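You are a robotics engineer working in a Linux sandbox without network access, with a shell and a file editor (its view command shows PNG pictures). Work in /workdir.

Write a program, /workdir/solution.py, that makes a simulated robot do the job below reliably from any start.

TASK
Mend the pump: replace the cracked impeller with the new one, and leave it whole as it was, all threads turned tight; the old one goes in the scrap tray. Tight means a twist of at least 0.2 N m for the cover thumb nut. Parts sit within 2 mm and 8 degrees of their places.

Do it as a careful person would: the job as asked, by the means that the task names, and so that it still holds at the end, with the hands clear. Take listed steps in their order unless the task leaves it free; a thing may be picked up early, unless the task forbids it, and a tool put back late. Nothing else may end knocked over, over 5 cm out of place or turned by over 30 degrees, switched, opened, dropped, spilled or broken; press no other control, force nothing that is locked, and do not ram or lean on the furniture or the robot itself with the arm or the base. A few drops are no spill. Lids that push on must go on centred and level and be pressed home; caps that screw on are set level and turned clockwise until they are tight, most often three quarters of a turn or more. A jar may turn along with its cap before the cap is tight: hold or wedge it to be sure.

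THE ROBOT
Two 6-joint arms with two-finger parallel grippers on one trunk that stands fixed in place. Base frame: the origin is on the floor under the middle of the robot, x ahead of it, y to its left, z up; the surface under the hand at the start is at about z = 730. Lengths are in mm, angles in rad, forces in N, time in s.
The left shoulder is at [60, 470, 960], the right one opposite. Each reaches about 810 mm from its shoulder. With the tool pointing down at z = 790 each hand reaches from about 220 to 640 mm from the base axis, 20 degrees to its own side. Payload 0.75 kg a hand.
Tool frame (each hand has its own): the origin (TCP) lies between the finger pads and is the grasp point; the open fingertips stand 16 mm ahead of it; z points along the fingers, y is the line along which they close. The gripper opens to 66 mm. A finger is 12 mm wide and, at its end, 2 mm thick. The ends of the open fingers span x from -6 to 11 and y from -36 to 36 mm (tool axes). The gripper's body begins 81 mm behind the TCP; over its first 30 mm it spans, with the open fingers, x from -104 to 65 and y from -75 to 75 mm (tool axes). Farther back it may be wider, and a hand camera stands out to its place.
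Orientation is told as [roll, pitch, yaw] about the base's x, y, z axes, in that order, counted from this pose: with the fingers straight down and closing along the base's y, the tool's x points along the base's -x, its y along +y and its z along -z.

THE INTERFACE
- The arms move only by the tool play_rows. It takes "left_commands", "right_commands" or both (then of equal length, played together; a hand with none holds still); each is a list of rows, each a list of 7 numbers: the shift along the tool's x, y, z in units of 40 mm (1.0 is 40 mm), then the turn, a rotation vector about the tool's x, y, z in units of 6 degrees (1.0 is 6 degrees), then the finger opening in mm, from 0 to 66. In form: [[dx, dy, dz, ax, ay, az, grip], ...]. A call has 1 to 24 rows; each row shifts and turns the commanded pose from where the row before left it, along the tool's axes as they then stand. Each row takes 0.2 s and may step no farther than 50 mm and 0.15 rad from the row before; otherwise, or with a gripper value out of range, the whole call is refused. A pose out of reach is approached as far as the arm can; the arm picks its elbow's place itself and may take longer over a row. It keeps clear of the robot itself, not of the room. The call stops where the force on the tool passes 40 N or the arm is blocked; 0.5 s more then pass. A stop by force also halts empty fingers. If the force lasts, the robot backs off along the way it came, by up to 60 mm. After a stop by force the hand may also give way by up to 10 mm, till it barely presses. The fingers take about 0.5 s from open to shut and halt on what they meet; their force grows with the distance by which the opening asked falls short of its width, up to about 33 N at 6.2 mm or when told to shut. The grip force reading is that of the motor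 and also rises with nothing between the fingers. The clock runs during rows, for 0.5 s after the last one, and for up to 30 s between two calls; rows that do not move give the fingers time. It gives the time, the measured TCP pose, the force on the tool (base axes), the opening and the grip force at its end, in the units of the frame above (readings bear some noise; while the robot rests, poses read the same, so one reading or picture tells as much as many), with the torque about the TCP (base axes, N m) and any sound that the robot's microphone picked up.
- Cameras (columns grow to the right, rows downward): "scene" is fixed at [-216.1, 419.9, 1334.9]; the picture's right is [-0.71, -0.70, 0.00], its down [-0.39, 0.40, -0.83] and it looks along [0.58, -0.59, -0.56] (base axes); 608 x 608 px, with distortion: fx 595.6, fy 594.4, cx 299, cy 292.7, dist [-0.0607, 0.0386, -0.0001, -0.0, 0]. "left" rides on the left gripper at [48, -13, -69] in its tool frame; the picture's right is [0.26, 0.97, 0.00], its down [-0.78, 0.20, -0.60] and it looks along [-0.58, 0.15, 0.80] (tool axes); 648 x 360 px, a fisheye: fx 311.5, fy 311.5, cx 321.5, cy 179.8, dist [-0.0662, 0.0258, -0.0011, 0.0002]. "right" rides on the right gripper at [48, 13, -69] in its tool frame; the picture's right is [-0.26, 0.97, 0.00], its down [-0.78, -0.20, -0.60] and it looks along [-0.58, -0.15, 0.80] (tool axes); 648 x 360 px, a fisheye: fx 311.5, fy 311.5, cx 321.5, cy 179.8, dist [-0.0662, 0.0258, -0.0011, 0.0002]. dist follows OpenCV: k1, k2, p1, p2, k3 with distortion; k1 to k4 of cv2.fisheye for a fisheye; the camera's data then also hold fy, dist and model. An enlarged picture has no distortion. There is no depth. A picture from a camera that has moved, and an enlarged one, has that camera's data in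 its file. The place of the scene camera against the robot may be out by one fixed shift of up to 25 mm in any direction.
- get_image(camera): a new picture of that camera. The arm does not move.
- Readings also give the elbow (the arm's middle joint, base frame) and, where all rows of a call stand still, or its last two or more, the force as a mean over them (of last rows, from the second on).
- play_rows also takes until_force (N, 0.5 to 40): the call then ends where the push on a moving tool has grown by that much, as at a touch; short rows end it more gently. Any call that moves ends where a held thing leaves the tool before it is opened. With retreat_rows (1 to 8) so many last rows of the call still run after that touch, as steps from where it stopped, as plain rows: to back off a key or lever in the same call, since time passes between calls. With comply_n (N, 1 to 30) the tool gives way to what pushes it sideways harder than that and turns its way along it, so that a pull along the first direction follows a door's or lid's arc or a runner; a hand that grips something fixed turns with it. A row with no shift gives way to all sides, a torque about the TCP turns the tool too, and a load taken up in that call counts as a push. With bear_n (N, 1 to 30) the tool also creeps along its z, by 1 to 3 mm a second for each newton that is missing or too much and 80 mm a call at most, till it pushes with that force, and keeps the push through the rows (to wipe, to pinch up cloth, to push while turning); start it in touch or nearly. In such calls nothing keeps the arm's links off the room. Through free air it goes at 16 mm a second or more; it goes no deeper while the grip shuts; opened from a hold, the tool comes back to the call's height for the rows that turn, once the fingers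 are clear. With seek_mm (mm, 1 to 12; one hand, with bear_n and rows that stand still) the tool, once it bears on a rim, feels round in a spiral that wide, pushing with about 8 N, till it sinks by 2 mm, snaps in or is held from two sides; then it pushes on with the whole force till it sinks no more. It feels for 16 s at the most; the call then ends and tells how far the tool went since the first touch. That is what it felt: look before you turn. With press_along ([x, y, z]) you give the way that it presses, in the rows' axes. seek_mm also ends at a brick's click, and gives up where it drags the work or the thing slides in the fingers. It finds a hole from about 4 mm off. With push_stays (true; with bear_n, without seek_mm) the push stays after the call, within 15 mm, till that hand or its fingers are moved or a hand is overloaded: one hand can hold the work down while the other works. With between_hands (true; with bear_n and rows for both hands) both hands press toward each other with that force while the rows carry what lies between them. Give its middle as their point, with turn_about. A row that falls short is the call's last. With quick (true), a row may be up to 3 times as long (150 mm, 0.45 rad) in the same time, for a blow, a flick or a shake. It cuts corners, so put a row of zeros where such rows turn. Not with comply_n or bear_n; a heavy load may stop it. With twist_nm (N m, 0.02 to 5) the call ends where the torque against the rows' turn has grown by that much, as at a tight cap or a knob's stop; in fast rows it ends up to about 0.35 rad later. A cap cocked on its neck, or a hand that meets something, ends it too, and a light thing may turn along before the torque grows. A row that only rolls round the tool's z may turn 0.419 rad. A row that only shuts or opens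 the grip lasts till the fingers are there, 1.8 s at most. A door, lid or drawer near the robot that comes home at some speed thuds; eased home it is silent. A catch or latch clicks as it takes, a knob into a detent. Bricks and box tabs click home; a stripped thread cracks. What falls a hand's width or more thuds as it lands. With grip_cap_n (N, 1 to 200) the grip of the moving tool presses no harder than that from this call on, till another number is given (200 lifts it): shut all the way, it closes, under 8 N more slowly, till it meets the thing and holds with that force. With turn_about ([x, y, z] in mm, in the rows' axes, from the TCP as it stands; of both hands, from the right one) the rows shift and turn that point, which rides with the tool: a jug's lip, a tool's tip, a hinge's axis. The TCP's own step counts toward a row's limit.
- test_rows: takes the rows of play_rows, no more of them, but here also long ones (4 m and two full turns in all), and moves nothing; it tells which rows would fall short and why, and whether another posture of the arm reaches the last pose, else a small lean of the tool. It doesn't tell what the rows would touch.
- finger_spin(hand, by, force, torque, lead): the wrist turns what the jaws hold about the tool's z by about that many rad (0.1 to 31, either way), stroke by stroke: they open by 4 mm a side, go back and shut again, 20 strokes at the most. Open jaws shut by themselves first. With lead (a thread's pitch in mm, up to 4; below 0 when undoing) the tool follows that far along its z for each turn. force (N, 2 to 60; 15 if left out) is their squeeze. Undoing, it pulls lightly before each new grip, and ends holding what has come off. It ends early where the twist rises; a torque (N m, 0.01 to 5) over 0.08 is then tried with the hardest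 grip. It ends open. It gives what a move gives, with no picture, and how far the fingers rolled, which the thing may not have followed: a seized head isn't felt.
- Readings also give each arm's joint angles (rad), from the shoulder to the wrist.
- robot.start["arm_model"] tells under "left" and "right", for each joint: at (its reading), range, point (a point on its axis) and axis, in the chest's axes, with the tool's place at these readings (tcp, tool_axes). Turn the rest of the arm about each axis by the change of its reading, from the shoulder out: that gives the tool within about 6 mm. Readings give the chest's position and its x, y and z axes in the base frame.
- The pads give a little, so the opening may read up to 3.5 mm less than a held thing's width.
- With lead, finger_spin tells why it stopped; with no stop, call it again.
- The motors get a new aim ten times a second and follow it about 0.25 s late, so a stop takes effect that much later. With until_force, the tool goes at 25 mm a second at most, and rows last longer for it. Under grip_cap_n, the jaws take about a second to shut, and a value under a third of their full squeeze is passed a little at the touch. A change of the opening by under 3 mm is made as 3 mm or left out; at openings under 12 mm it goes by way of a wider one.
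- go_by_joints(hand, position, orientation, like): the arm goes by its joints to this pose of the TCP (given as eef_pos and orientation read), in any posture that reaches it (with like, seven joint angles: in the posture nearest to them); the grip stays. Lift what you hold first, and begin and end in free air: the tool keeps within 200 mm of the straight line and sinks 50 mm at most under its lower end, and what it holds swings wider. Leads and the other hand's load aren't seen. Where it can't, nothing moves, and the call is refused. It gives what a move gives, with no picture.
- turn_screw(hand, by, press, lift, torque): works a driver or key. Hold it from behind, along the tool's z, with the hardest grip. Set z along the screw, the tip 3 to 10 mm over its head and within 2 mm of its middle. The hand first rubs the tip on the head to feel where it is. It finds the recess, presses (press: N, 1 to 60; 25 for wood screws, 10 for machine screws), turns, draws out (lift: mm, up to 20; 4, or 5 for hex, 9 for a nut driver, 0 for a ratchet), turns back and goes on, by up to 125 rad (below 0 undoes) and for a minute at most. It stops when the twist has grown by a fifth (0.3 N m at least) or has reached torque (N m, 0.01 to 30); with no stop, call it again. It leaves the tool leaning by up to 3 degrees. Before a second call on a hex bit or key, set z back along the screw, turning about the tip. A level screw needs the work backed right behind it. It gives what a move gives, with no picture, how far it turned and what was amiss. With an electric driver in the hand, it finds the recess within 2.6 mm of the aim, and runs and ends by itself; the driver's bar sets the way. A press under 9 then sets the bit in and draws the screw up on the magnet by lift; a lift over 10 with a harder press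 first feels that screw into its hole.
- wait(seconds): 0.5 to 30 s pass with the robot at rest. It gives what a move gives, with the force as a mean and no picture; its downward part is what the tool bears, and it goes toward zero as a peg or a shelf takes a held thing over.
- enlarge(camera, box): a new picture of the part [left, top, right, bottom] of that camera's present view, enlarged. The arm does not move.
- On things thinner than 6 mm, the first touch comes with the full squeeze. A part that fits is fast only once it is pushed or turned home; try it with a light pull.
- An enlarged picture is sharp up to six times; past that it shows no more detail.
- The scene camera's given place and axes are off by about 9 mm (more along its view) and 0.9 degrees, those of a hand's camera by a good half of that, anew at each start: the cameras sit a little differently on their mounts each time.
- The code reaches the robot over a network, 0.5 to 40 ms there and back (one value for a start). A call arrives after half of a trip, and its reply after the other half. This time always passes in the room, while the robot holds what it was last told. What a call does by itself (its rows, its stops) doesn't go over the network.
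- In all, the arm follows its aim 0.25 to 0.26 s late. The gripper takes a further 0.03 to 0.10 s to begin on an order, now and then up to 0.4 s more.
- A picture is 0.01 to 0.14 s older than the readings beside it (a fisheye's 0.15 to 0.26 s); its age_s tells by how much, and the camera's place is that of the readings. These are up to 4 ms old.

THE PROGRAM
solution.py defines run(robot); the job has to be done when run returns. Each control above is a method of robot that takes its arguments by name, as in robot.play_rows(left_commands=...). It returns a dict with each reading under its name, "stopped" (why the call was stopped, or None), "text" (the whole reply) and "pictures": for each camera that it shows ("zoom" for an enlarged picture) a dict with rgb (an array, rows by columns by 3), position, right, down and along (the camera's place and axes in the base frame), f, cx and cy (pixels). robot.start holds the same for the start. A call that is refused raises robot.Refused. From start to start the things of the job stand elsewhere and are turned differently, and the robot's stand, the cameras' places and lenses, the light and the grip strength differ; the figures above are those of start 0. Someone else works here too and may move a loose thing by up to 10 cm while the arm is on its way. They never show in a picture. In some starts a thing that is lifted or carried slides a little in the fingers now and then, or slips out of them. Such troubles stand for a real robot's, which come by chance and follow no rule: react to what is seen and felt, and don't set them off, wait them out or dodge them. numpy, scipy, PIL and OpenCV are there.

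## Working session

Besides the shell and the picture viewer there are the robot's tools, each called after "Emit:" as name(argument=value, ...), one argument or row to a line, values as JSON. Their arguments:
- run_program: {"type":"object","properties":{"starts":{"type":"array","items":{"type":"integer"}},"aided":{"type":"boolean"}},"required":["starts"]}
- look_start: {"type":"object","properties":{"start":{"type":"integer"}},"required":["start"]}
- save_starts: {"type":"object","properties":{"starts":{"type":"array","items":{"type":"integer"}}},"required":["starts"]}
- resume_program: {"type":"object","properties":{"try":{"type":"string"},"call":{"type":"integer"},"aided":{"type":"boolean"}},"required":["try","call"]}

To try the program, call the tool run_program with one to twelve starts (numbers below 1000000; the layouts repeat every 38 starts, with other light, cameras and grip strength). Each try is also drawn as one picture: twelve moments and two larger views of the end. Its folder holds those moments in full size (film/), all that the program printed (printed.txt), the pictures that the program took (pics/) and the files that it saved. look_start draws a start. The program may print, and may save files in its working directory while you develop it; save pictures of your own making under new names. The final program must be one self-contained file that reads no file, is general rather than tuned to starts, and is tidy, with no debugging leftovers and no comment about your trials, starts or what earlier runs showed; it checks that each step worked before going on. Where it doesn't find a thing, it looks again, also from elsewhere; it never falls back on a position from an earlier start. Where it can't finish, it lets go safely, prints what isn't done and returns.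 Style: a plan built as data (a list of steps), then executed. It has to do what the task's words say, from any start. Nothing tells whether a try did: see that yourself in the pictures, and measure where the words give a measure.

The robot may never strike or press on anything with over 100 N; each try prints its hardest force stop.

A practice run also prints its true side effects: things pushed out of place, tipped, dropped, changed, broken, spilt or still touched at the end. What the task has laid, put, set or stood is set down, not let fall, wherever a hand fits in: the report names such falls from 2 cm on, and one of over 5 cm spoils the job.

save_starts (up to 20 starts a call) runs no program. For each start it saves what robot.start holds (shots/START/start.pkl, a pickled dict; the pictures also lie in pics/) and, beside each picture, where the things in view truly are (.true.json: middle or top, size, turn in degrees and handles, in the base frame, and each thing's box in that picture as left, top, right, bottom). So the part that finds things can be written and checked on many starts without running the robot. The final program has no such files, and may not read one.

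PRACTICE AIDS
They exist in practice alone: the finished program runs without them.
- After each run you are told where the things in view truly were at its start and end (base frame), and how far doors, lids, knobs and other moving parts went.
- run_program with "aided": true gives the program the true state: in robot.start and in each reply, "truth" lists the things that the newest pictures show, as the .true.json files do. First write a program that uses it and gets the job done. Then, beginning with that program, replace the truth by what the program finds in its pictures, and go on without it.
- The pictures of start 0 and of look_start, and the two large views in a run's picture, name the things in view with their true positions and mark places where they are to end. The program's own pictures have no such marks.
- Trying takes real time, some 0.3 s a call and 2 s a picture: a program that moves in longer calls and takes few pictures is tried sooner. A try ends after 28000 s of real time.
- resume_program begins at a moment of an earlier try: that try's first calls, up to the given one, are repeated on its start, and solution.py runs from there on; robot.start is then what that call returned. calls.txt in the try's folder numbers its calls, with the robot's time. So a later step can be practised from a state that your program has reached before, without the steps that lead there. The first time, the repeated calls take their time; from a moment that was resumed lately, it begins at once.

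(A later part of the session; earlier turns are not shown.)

```bash
cd /workdir; cat devtools.py; cut -c1-230 runs/038_start30/dev.txt | head -150
```

```text
import pickle, time, os, glob, json
np.set_printoptions(precision=2,suppress=True,linewidth=200)
_out=None; _spy=None
def say(*a):
    global _out
    if _out is None: _out=open('dev.txt','w')
    print(f'[{_spy.n} {_spy.t:.0f}s]' if _spy else '',*[round(x,2) if isinstance(x,float) else x for x in a],file=_out,flush=True)
def _raw(f):
    d=json.load(open(f[:-4]+'.json')); d['rgb']=cv2.imread(f)[...,::-1].copy(); return d
class Spy:
    def __init__(s,robot,resume=None):
        global _spy
        _spy=s; s._r=robot; s.Refused=robot.Refused; s.n=0; s.t=0; s.old=[]; s.f=open('log.pkl','wb'); s.known={}; s.truth=None
        s.start=robot.start
        if resume:
            e=pickle.load(open(f'/workdir/runs/{resume[0]}/log.pkl','rb')); s.start=dict(e['r'])
            s.start['pictures']={k:dict(v,rgb=cv2.imdecode(v['rgb'],1)) for k,v in e['pics'].items()}
        s._add('start',{},s.start)
        if resume: s.n=resume[1]
    def _add(s,name,kw,r):
        rr={k:v for k,v in r.items() if k!='pictures'}; s.t=r.get('time_s',s.t); s.truth=r.get('truth') or s.truth
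        pics={k:dict(v,rgb=cv2.imencode('.png',v['rgb'])[1]) for k,v in (r.get('pictures') or {}).items()}
        pickle.dump(dict(n=s.n,name=name,kw=kw,r=rr,pics=pics,state=state_of(_job) if pics and _job else None),s.f); s.f.flush()
    def __getattr__(s,name):
        def f(**kw):
            s.n+=1
            r=getattr(s._r,name)(**kw); s._add(name,kw,r); return r
        return f
_job=None
def state_of(job):
    return dict(arms=[{k:(v.name if k=='held' and v else v) for k,v in vars(a).items() if k not in('robot','reply')} for a in job.arms],
                things=[{k:v for k,v in vars(t).items() if k in('seated','lost','pose','undone','handled','misses')} for t in job.things])
def load_state(job,st):
    for t,d in zip(job.things,st['things']): vars(t).update(d)
    for a,d in zip(job.arms,st['arms']):
        vars(a).update(d); a.held=next((t for t in job.things if t.name==d['held']),None)
def dev_robot(robot): return Spy(robot,RESUME)
def dev_plan(job,plan):
    global _job
    _job=job
    if RESUME:
        st=pickle.load(open(f'/workdir/runs/{RESUME[0]}/state{RESUME[1]}.pkl','rb')); load_state(job,st)
        plan=plan[len(plan)-st['left']:]
    if STEPS: 
        global _cut
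        _cut=max(len(plan)-STEPS,0); plan=plan[:STEPS]
    if 'experiment' in globals(): plan=[('experiment',experiment,job)]
    return plan
_cut=0
def dev_done(job,plan):
    st=state_of(job); st['left']=len(plan)-1+_cut; pickle.dump(st,open(f'state{_spy.n}.pkl','wb')); say('DONE',plan[0][0],'cpu',time.process_time())
_names={'left thumb nut':'cover thumb nut','right thumb nut':'cover thumb nut','cover':'pump cover'}
def truth_of(thing):
    c=[t for t in _spy.truth or [] if t['name']==_names.get(thing.name,thing.name)]
    if not c: return ''
    arm=_job.holder(thing); P=arm.pose@arm.hold if arm else thing.pose
    t=min(c,key=lambda t:np.linalg.norm(np.array(t['centre'])-P[:3,3]))
    return f"T({t['centre'][0]:.0f},{t['centre'][1]:.0f},{t['centre'][2]:.0f} y{wrap(t['yaw']+90,360):.0f} t{t['tilt']})"
def pose_text(P): return f"({P[0,3]:.1f},{P[1,3]:.1f},{P[2,3]:.1f} y{np.degrees(yaw_of(P)):.1f} t{np.degrees(tilt_of(P)):.1f})"
def report(job,arm,picture,fit,name,ok):
    cam=arm.true_pose(arm.joints,fit.errors)@arm.mount; d=six_of(inv(arm.pose)@arm.true_pose(arm.joints,fit.errors))/spread(1,1)
    th=next((t for t in job.things[1:] if t.name in name),None)
    say(arm.name[0],name,'OK' if ok else 'no',f'{fit.support:.2f}/{fit.seen:.0f}','arm',d.round(1),pose_text(cam@fit.pose) if name!='pump' else '',truth_of(th) if th else '')
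    _draw(picture,fit)
def report_hold(job,arm,picture,fit):
    H=arm.mount@fit.pose; w=carry(H,UP*arm.held.attitude.waist)
    say(arm.name[0],'hold',arm.held,f'{fit.support:.2f}/{fit.seen:.0f}','waist',w.round(1),'change',(turn_of(H@inv(arm.hold))*57.3).round(1),pose_text(arm.pose@H),truth_of(arm.held),'open',arm.opening)
    _draw(picture,fit)
def _draw(p,fit):
    p.fits=getattr(p,'fits',[])+[fit]; draw(p,p.fits,'')
def draw(p,fits,name,sc=2):
    if _spy.old: return
    im=cv2.resize(np.clip(p.rgb[...,::-1]*170,0,255).astype(np.uint8),None,fx=sc,fy=sc,interpolation=cv2.INTER_CUBIC)
    for f in fits:
        if not hasattr(f,'misses'): continue
        px=p.project(carry(f.pose,f.edges.points))
        for q,m,c in zip(px,f.misses,f.clear):
            cv2.circle(im,tuple(np.round(((q+.5)*sc-.5)*16).astype(int)),16,(0,255,0) if c>.25 and abs(m)<1.2 else (255,0,255),-1,cv2.LINE_AA,4)
    cv2.putText(im,f'{_spy.n} {name}',(10,30),0,1,(0,255,255),2)
    cv2.imwrite(f'fit{_spy.n:04d}.jpg',im)
def brief(a):
    r,h=a.reply,a.name
    return f"F={r[h+'_ft_force']} M={r[h+'_moment']} open={r[h+'_opening']} ff={r[h+'_finger_force']} lag={(a.lag*1000).round()}"
[78 152s] r pump OK 0.90/484 arm [ 0.4  1.1 -1.  -0.1 -0.1  0. ]  
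[78 152s] r spot left thumb nut [350. 101. 815.] no 0.13/65 arm [-0. -0.  0.  0.  0. -0.] (365.0,107.3,815.0 y-84.6 t0.0) 
[78 152s] r spot left thumb nut [350. 101. 820.] no 0.15/70 arm [-0. -0.  0.  0.  0. -0.] (362.0,104.1,820.5 y-84.6 t0.0) 
[78 152s] r spot left thumb nut [350. 101. 826.] no 0.15/73 arm [-0.  0.  0.  0.  0. -0.] (357.8,100.1,826.0 y-84.8 t0.0) 
[78 152s] r spot left thumb nut [255.  41. 730.] OK 0.90/72 arm [ 0.  0. -0.  0. -0.  0.] (254.2,40.4,730.0 y-85.4 t0.0) 
[78 152s] r spot left thumb nut [499. -25. 730.] no 1.00/2 arm [-0.  0. -0. -0.  0.  0.] (502.2,-10.6,730.0 y-84.7 t0.0) 
[78 152s] r spot left thumb nut [257.  85. 730.] no 1.00/6 arm [-0.  0.  0.  0.  0.  0.] (242.1,88.5,730.0 y-84.8 t0.0) 
[78 152s] r spot left thumb nut [293. 101. 730.] no 0.45/43 arm [ 0. -0. -0. -0. -0. -0.] (306.0,93.9,730.0 y-84.7 t0.0) 
[78 152s] r spot left thumb nut [368.  -1. 815.] no 0.25/45 arm [-0.  0.  0.  0. -0.  0.] (381.7,3.6,815.0 y-84.9 t0.0) 
[78 152s] r spot left thumb nut [262.  38. 743.] no 0.56/74 arm [-0. -0.  0.  0.  0.  0.] (256.0,38.8,742.9 y-175.1 t90.0) 
[78 152s] r spot left thumb nut [288. 244. 743.] no 0.56/21 arm [ 0.  0. -0. -0. -0.  0.] (282.2,237.3,742.9 y109.7 t90.0) 
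[78 152s] r spot left thumb nut [280. 157. 743.] no 0.46/46 arm [-0.  0.  0.  0.  0. -0.] (278.8,165.2,742.9 y168.9 t90.0) 
[78 152s] r spot left thumb nut [377.  -7. 743.] no 0.75/31 arm [ 0. -0.  0.  0. -0. -0.] (375.5,-3.9,761.3 y-30.7 t90.5) 
[78 152s] r spot left thumb nut [353.  83. 828.] no 0.39/72 arm [-0. -0.  0. -0.  0. -0.] (360.5,96.1,827.9 y149.3 t90.0) 
[78 152s] r spot left thumb nut [255.  41. 744.] OK 0.62/91 arm [-0.  0.  0.  0.  0. -0.] (254.3,42.5,744.0 y-84.8 t180.0) 
[78 152s] r spot left thumb nut [499. -25. 744.] no 1.00/2 arm [-0.  0. -0. -0.  0.  0.] (502.1,-9.2,744.0 y-84.7 t180.0) 
[78 152s] r spot left thumb nut [257.  85. 744.] no 1.00/6 arm [-0.  0.  0.  0.  0.  0.] (242.1,91.0,744.0 y-84.8 t180.0) 
[78 152s] r spot left thumb nut [293. 101. 744.] no 0.49/54 arm [ 0. -0. -0. -0.  0. -0.] (306.1,96.7,744.0 y-84.6 t180.0) 
[78 152s] r spot left thumb nut [368.  -1. 829.] no 0.57/99 arm [ 0.  0. -0.  0.  0.  0.] (346.3,-9.4,836.3 y-84.8 t169.1) 
[82 163s] l pump OK 0.85/468 arm [ 0.5 -0.1  0.1  0.3  0.5 -0. ]  
[82 163s] l spot left thumb nut [254.  40. 730.] OK 0.92/100 arm [ 0.  0. -0.  0.  0.  0.] (253.7,41.1,730.0 y-85.2 t0.0) 
[82 163s] l spot left thumb nut [350. 101. 815.] no 0.36/115 arm [-0.  0. -0.  0.  0.  0.] (333.5,95.4,815.0 y-86.4 t0.0) 
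[82 163s] l spot left thumb nut [350. 101. 820.] no 0.10/102 arm [ 0. -0.  0. -0. -0. -0.] (362.4,104.1,820.5 y-84.6 t0.0) 
[82 163s] l spot left thumb nut [350. 101. 826.] no 0.12/107 arm [-0. -0.  0. -0. -0. -0.] (356.1,102.5,826.0 y-84.3 t0.0) 
[82 163s] l spot left thumb nut [254.  40. 730.] OK 0.92/100 arm [ 0.  0. -0.  0.  0.  0.] (253.7,41.1,730.0 y-84.4 t0.0) 
[82 163s] l spot left thumb nut [248.  24. 730.] OK 0.92/100 arm [-0.  0. -0.  0.  0. -0.] (253.7,41.0,730.0 y-84.4 t0.0) 
[82 163s] l spot left thumb nut [238.  46. 730.] OK 0.92/100 arm [ 0.  0. -0.  0.  0.  0.] (253.7,41.1,730.0 y-84.3 t0.0) 
[82 163s] l spot left thumb nut [272.  40. 730.] no 0.19/98 arm [-0.  0.  0. -0.  0. -0.] (265.0,42.9,730.0 y-84.9 t0.0) 
[82 163s] l spot left thumb nut [332.  -1. 815.] OK 0.85/97 arm [ 0. -0.  0. -0. -0.  0.] (346.8,-4.8,816.8 y-84.6 t2.7) 
[82 163s] l spot left thumb nut [300. -12. 743.] no 0.43/55 arm [-0.  0.  0.  0. -0. -0.] (296.3,-10.6,742.9 y65.5 t90.0) 
[82 163s] l spot left thumb nut [244.  41. 743.] no 0.39/67 arm [-0. -0.  0. -0.  0. -0.] (250.6,41.5,742.9 y43.6 t90.0) 
[82 163s] l spot left thumb nut [221. -11. 743.] no 0.58/69 arm [ 0.  0.  0. -0. -0.  0.] (220.5,-13.9,743.1 y174.3 t88.4) 
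[82 163s] l spot left thumb nut [277.  30. 743.] no 0.21/78 arm [-0.  0. -0.  0.  0. -0.] (271.5,35.0,742.9 y1.9 t90.0) 
[82 163s] l spot left thumb nut [339.  -7. 828.] no 0.50/94 arm [ 0. -0.  0. -0.  0.  0.] (347.5,-6.7,827.9 y128.5 t90.0) 
[82 163s] l spot left thumb nut [337. 108. 828.] no 0.34/111 arm [-0.  0. -0.  0.  0. -0.] (328.8,110.5,827.9 y-84.9 t90.0) 
[82 163s] l spot left thumb nut [254.  40. 744.] OK 0.76/134 arm [-0.  0. -0.  0.  0. -0.] (254.0,40.8,745.6 y-84.2 t169.9) 
[82 163s] l spot left thumb nut [248.  24. 744.] OK 0.76/136 arm [-0.  0. -0.  0.  0. -0.] (254.0,40.8,745.4 y-84.3 t169.8) 
[82 163s] l spot left thumb nut [238.  46. 744.] OK 0.76/135 arm [-0.  0. -0.  0.  0. -0.] (253.9,40.9,745.8 y-84.1 t169.7) 
[82 163s] l spot left thumb nut [272.  40. 744.] OK 0.75/133 arm [-0.  0. -0.  0.  0. -0.] (254.0,40.8,745.4 y-84.3 t169.9) 
[82 163s] l spot left thumb nut [332.  -1. 829.] no 0.38/102 arm [-0. -0.  0. -0.  0.  0.] (338.5,4.8,829.0 y-84.0 t180.0) 
[82 163s] choose left thumb nut 12.19 ('right', '(405.2,-102.9,730.0 y-60.0 t0.0)', 'leans', array([0.12, 0.12]))
[87 176s] r pump OK 0.87/164 arm [ 1.   1.1 -0.2 -0.1  0.3 -0.2]  
[87 176s] r resight left thumb nut OK 0.96/124 arm [ 0.  0. -0. -0.  0.  0.] (253.4,40.7,730.0 y-84.4 t0.0) 
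[90 178s] r pump no 0.53/80 arm [ 0.1  0.2  0.3 -0.   0.1 -0. ]  
[90 178s] r resight left thumb nut OK 0.87/127 arm [ 0.1  0.  -0.1  0.  -0.  -0. ] (254.0,40.4,730.0 y-84.5 t0.0) 
[97 187s]    settled 6 [-2.55  0.9   1.17] [ 0.15  0.39 -0.06]
[98 188s] grip left thumb nut F=[-0.5, -0.5, 3.9] M=[0.0, 0.02, -0.02] open=24.1 ff=32.8 lag=[ -4.  -0.   8.   1. -10.  -5.]
[102 192s] r hold left thumb nut 0.97/125 waist [ 3.  -0.1 10.5] change [-0.   0.1 -0.4] (254.3,30.2,830.2 y-84.3 t2.3)  open 24.1
[102 192s] r pump OK 0.86/138 arm [-0.   0.2  0.3  0.1  0.1 -0.1]  
[102 192s] choose left thumb nut 2.54 ('right', '(405.2,-102.9,730.0 y-60.0 t0.0)', 'leans', array([0.11, 0.11]))
[107 199s] r hold left thumb nut 0.93/127 waist [ 3.  -0.2 10.7] change [ 0.   0.7 -0.1] (409.2,-102.7,762.2 y-60.3 t0.4)  open 24.1
[107 199s] r pump OK 0.76/139 arm [ 1.3 -2.2  0.3  0.3 -0.   0.1]  
[109 203s] down left thumb nut 0.22 F=[-3.5, -5.6, 6.3] M=[-0.22, 0.15, 0.03] open=24.1 ff=32.9 lag=[ 0. 18. -5. -1. -3. -4.]
[113 207s] r pump OK 0.74/90 arm [-0.  -0.3  0.3  0.1  0.   0. ]  
[113 207s] r resight left thumb nut OK 0.89/127 arm [ 0.  -0.  -0.1  0.  -0.   0. ] (407.8,-101.7,730.0 y-60.0 t0.0) 
[113 207s] DONE unscrew the left thumb nut and lay it aside cpu 8.96
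[117 214s] r pump OK 0.80/285 arm [-0.1 -0.3  0.3  0.1  0.1 -0. ]  
[120 217s] r pump OK 0.83/297 arm [ 0.1  0.3  0.3 -0.   0.1  0. ]  
[121 219s]    settled 0 [-0.68 -0.12 -0.18] [ 0.06  0.15 -0.12]
[122 220s] grip right thumb nut F=[2.7, 3.4, 0.9] M=[-0.09, 0.19, -0.01] open=24.1 ff=33.0 lag=[ 0. -7.  3. -3. -1. -4.]
[123 223s] stroke 0.89 -0.01  F=[-1.9, -4.1, -0.5] M=[0.33, 0.16, -0.01] open=24.1 ff=34.0 lag=[  1.  -6.   2.  -3.  -1. -14.]
[125 228s]    settled 0 [ 0.79 -0.59  0.87] [ 0.07  0.26 -0.4 ]
[126 229s] grip right thumb nut F=[-1.0, -3.5, -0.2] M=[0.14, -0.37, 0.0] open=24.8 ff=32.3 lag=[ 2. -7. -0.  1.  3. -4.]
[127 233s] stroke 1.78 -0.03  F=[0.6, -1.7, -0.6] M=[0.08, 0.29, -0.03] open=24.8 ff=32.9 lag=[  2.  -8.   6.  -1.  -5. -14.]
[129 237s]    settled 0 [ 0.85 -0.49  0.88] [ 0.35  0.56 -0.7 ]
[130 238s] grip right thumb nut F=[0.1, -1.4, 0.6] M=[0.37, 0.13, 0.0] open=24.5 ff=32.6 lag=[ 2. -7.  4. -1.  0. -7.]
[131 242s] stroke 2.67 -0.01  F=[2.1, 0.2, 1.2] M=[0.18, 0.06, -0.01] open=24.1 ff=33.1 lag=[  1.  -8.   7.   4.  -2. -19.]
[133 246s]    settled 0 [ 0.14 -1.11  0.81] [ 0.44  1.01 -0.7 ]
[134 247s] grip right thumb nut F=[4.9, 4.2, 2.9] M=[-0.2, 0.36, -0.06] open=24.1 ff=33.0 lag=[ 2. -8.  5. -1. -4. -8.]
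[135 251s] stroke 3.57 -0.04  F=[-0.5, -3.7, 0.0] M=[0.05, 0.08, -0.04] open=24.1 ff=33.1 lag=[  2.  -6.   5.   0.  -5. -15.]
[137 255s]    settled 0 [ 0.34 -0.96  0.38] [ 0.67  1.08 -1.01]
[138 257s] grip right thumb nut F=[1.9, 1.8, 0.0] M=[0.0, -0.04, 0.01] open=24.8 ff=32.5 lag=[ 2. -5. -4.  0.  7. -6.]
[139 260s] stroke 4.46 0.02  F=[-4.2, -7.5, 0.1] M=[0.28, 0.03, 0.02] open=24.8 ff=32.6 lag=[  2.  -7.   3.   1.  -2. -14.]
[141 265s]    settled 0 [ 0.18 -0.65  0.6 ] [ 0.93  1.44 -0.96]
[142 266s] grip right thumb nut F=[3.8, 4.1, 1.3] M=[-0.14, 0.21, -0.07] open=24.8 ff=32.6 lag=[ 2. -7.  5. -2. -4. -7.]
[143 269s] stroke 5.35 -0.06  F=[0.4, 0.0, -0.1] M=[0.34, 0.1, -0.06] open=24.1 ff=33.2 lag=[  2.  -8.  10.   1.  -7. -18.]
[147 276s]    settled 2 [ 0.78 -0.71 -0.55] [0.44 0.41 0.24]
[148 277s] grip right thumb nut F=[-1.6, -3.4, 1.2] M=[0.03, 0.03, -0.03] open=24.1 ff=33.4 lag=[-1. -9.  7. -1. -5. -4.]
[149 280s] stroke 6.24 -0.04  F=[6.5, 8.7, 4.0] M=[-0.11, 0.14, -0.04] open=24.1 ff=32.7 lag=[ -1.  -7.   5.   3.  -3. -14.]
[151 285s]    settled 0 [-0.36  0.56 -0.67] [0.61 0.67 0.35]
[152 286s] grip right thumb nut F=[4.5, 7.2, 1.7] M=[-0.12, 0.17, -0.05] open=24.8 ff=32.4 lag=[-4. -8.  5. -0. -3. -7.]
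[153 290s] stroke 7.13 0.02  F=[-0.3, 1.3, -0.4] M=[0.16, -0.12, 0.02] open=24.8 ff=33.0 lag=[ -3.  -7.   6.  -4.  -5. -10.]
[154 292s] pull 6.22  F=[0.5, 0.2, -5.2] M=[0.17, -0.12, -0.02] open=24.8 ff=33.1 lag=[ -3. -39.  -0.  -3.  -1.  -1.]
[158 296s] r hold right thumb nut 0.93/129 waist [ 0.1 -0.2 10.3] change [-0.2  0.7 -0.2] (348.1,-10.2,844.2 y0.0 t0.7)  open 24.8
[158 296s] r pump OK 0.88/299 arm [ 0.2  0.   0.2  0.1  0.  -0.1]  
[158 296s] choose right thumb nut 1.98 ('right', '(300.2,-87.9,730.0 y-120.0 t0.0)', 'leans', array([0.03, 0.03]))
[162 303s] r hold right thumb nut 0.93/127 waist [-0.2 -0.3 10.8] change [0.  0.1 0.2] (300.9,-86.5,756.3 y-120.2 t0.2)  open 24.8
[162 303s] r pump OK 0.73/110 arm [ 0.5  0.4  0.5 -0.   0.2 -0. ]  
[164 306s] down right thumb nut 0.04 F=[-1.6, 0.3, 11.6] M=[-0.38, -0.08, -0.03] open=24.8 ff=33.2 lag=[ -4.  20.  10.   1. -15.  -7.]
[168 310s] r pump OK 0.85/122 arm [ 0.4 -0.  -0.   0.   0.1  0. ]  
[168 310s] r resight right thumb nut OK 0.90/128 arm [ 0.1  0.  -0.1 -0.   0.   0. ] (300.1,-86.8,730.0 y-120.2 t0.0) 
[168 310s] DONE unscrew the right thumb nut and lay it aside cpu 10.32
[168 310s] choose cover 11.71 ('left', '(240.2,-42.9,730.0 y180.0 t0.0)', 'leans', array([0.12, 0.12]))
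[173 320s] l pump OK 0.87/317 arm [-0.  -0.1  0.2  0.1  0.2 -0.1]  
[176 323s] l pump OK 0.88/307 arm [-0.2 -0.   0.1  0.1  0.1 -0. ]  
[182 330s]    settled 5 [-0.72 -0.34  0.43] [-0.27 -0.04 -0.05]
[183 331s] grip cover F=[2.9, -7.0, 2.2] M=[0.15, 0.27, 0.06] open=28.7 ff=33.5 lag=[-3.  2. -3. -3.  3. -3.]
[187 336s] l hold cover 0.90/194 waist [ 4.3 -0.1 11.4] change [-0.1 -0.7 -0.5] (348.3,51.0,835.1 y0.4 t2.1)  open 28.7
[187 336s] l pump OK 0.82/69 arm [ 0.2 -0.1  0.   0.   0.1 -0. ]  
[187 336s] choose cover 6.5 ('left', '(240.2,-42.9,730.0 y180.0 t0.0)', 'leans', array([0.11, 0.11]))
[193 346s] l hold cover 0.65/224 waist [ 3.8  0.1 10.6] change [-0.1  1.1  0.5] (244.0,-43.0,756.8 y179.6 t1.3)  open 28.7
[193 346s] l pump no 0.00/0 arm [0. 0. 0. 0. 0. 0.]  
[195 350s] down cover 2.02 F=[-5.5, 12.0, 3.8] M=[0.19, -0.09, 0.01] open=28.7 ff=32.7 lag=[-0. 14. -3.  8. -6. -6.]
[199 354s] l pump no 0.00/0 arm [0. 0. 0. 0. 0. 0.]  
[199 354s] l resight cover OK 0.84/240 arm [ 0.3 -0.2  1.2 -0.   0.  -0. ] (241.0,-46.0,730.1 y-179.8 t0.0) 
[199 354s] DONE lay the cover aside cpu 11.68
[199 354s] choose cracked impeller 9.03 ('left', '(339.7,196.6,734.0 y14.7 t0.0)', 'leans', array([0., 0.]))
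[203 360s] l pump OK 0.84/784 arm [-0.3  0.  -0.1 -0.1  0.2 -0. ]  
[206 363s] l pump OK 0.85/718 arm [-0.1 -0.1  0.3 -0.   0.1 -0.1]  
[209 367s]    settled 2 [-0.42 -0.76  0.79] [-0.   -0.03 -0.13]
[210 368s] grip cracked impeller F=[-2.8, 3.1, -0.5] M=[-0.26, -0.1, 0.02] open=16.1 ff=32.7 lag=[-4. -3. -9.  2.  0. -3.]
[214 374s] l hold cracked impeller 0.84/191 waist [ 2.4 -0.  10.8] change [-0.2 -0.5 -0. ] (350.4,47.4,846.4 y0.0 t0.4)  open 16.4
[214 374s] l pump OK 0.93/430 arm [-0.1  0.1  0.  -0.   0.1  0.1]  
[214 374s] choose cracked impeller 0.01 ('left', '(339.7,196.6,734.0 y14.7 t0.0)', 'leans', array([0.01, 0.01]))
[217 377s] l hold cracked impeller 0.88/172 waist [ 2.5 -0.  10. ] change [ 0.1  0.3 -0.1] (242.6,122.2,848.2 y16.1 t1.0)  open 16.4
[217 377s] l pump OK 0.64/172 arm [ 0.3  0.   0.2 -0.   0.   0. ]  
[217 377s] l resight scrap tray OK 0.97/137 arm [ 0.1 -0.1 -0.1 -0.1 -0.   0. ] (339.4,196.9,729.9 y-0.2 t0.1) 
[217 377s] choose cracked impeller 0.02 ('left', '(339.4,196.9,733.9 y14.8 t0.1)', 'leans', array([0.01, 0.01]))
[221 382s] l hold cracked impeller 0.83/192 waist [ 2.5 -0.  10. ] change [ 0. -0.  0.] (338.1,196.7,760.1 y14.9 t0.5)  open 16.4
[221 382s] l pump OK 0.67/82 arm [ 0.8  0.6  0.8 -0.3  0.2  0.1]  
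[221 382s] l still scrap tray OK 0.88/146 arm [ 0.1  0.1 -0.4 -0.1  0.  -0. ] (339.5,199.1,729.8 y-0.0 t0.1) 
[223 385s] down cracked impeller 0.75 F=[-2.6, 1.3, 12.0] M=[0.5, 0.11, 0.07] open=16.4 ff=32.8 lag=[ -2.  27.   1. -10. -13.   5.]
[227 389s] l pump OK 0.85/124 arm [ 0.5  0.2  0.1  0.   0.2 -0.1]  
[227 389s] l resight cracked impeller OK 0.88/272 arm [-0.   0.1  0.   0.   0.   0. ] (339.2,196.1,734.0 y14.9 t0.0) 
[227 389s] DONE put the cracked impeller in the scrap tray cpu 12.99
[227 389s] choose new impeller 14.74 ('right', '(350.2,47.1,782.0 y-0.0 t0.0)', 'leans', array([0.24, 0.24]))
[233 399s] r pump OK 0.73/150 arm [ 0.3  0.3  0.3 -0.1  0.1 -0.1]  
[233 399s] r resight new impeller OK 0.80/246 arm [ 0.   0.1  0.7  0.1 -0.1 -0. ] (286.9,-162.5,730.0 y37.0 t0.1) 
[236 402s] r pump OK 0.67/145 arm [ 0.2  0.1  0.  -0.   0.   0. ]  
[236 402s] r resight new impeller OK 0.89/285 arm [-0.   0.   0.5  0.1 -0.1 -0. ] (286.9,-162.6,730.1 y36.9 t0.1) 
[238 405s]    settled 1 [ 0.54 -0.48  0.3 ] [-0.12 -0.05 -0.4 ]
[240 409s] grip new impeller F=[3.0, 2.4, 0.3] M=[-0.11, 0.13, 0.04] open=15.7 ff=1.6 lag=[-3.  0.  6.  1. -5. -5.]
[244 414s] r hold new impeller 0.69/250 waist [5.1 0.1 9.8] change [ 0.  -1.7  0.2] (282.9,-164.1,845.8 y37.0 t1.9)  open 15.7
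[244 414s] r pump OK 0.85/110 arm [ 0.3 -0.  -0.  -0.   0.   0. ]  
[244 414s] choose new impeller 33.82 ('right', '(350.2,47.1,782.0 y-0.0 t0.0)', 'leans', array([0.21, 0.21]))
[248 419s] r hold new impeller 0.71/238 waist [5.7 0.2 9.2] change [ 0.1 -0.3 -0.2] (350.8,48.7,824.0 y-0.2 t0.5)  open 15.7
[248 419s] r pump OK 0.93/368 arm [-0.7 -0.2  0.5  0.1 -0.   0.1]  
[250 422s]    settled 1 [0.13 0.29 0.73] [ 0.1   0.02 -0.07]
[251 424s]   sink [-0.35 -0.8  24.43 -0.11  0.03  0.05]  F=[2.0, 3.9, 4.9] M=[-0.22, 0.08, -0.01] open=15.7 ff=2.2 lag=[ 2. 10. 12.  0. -6.  0.]
[252 426s]   lower [ 0.07  0.34 23.6   0.09 -0.08  0.04]  F=[-1.1, -1.7, 5.0] M=[-0.22, 0.03, -0.05] open=16.1 ff=2.5 lag=[  1.  12.  25.   0. -24.  -0.]
[253 427s]   lower [ 0.35  0.3  17.95  0.26 -0.37  0.04]  F=[1.3, 2.4, 3.7] M=[-0.14, 0.14, -0.01] open=16.8 ff=4.3 lag=[ 0. 13. 12.  4. -8. -2.]
[254 429s]   lower [ 0.14  0.04 13.99  0.17 -0.15 -0.16]  F=[-5.1, -11.2, 0.9] M=[0.2, -0.15, 0.05] open=17.1 ff=6.3 lag=[ 1. 11.  2.  7. -4. -4.]
[255 430s]   lower [ 0.8   1.84 13.67  0.45 -0.28  0.11]  F=[-4.9, -9.0, 5.3] M=[-0.33, 0.1, -0.07] open=17.1 ff=5.8 lag=[  1.  13.   7.   6. -17.  -3.]
[256 432s]   lower [ 0.72  1.95 12.7   0.58 -0.16  0.14]  F=[-2.3, -4.0, 8.5] M=[0.04, 0.0, -0.01] open=17.1 ff=3.1 lag=[  2.  15.  23.   2. -18.  -1.]
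[259 435s] r hold new impeller 0.69/223 waist [5.6 0.1 9. ] change [ 0.1 -2.4  0.5] (349.5,47.8,811.4 y-0.3 t2.0)  open 17.1
[259 435s] r pump OK 0.93/454 arm [-0.1  0.   0.3 -0.1  0.   0.1]  
[266 444s]    settled 6 [-0.58 -0.28  0.56] [0.13 0.06 0.01]
[267 446s]   sink [-0.94 -0.11 24.98 -0.32  0.35 -0.06]  F=[-0.6, -1.4, 1.8] M=[-0.2, 0.04, 0.01] open=17.1 ff=2.6 lag=[ 2. 11.  3.  1. -3. -4.]
[268 447s]   lower [-0.86 -1.42 14.28 -0.5   0.23  0.17]  F=[2.8, 3.6, 2.0] M=[-0.13, 0.09, -0.03] open=17.1 ff=2.9 lag=[  2.   3.  16.  -0. -13.  -0.]
[269 449s]   lower [-0.68 -1.58  5.55 -0.47  0.01  0.3 ]  F=[0.4, 2.4, 2.0] M=[-0.23, 0.08, -0.01] open=17.1 ff=2.5 lag=[  1.   6.  13.   3. -13.   0.]
```

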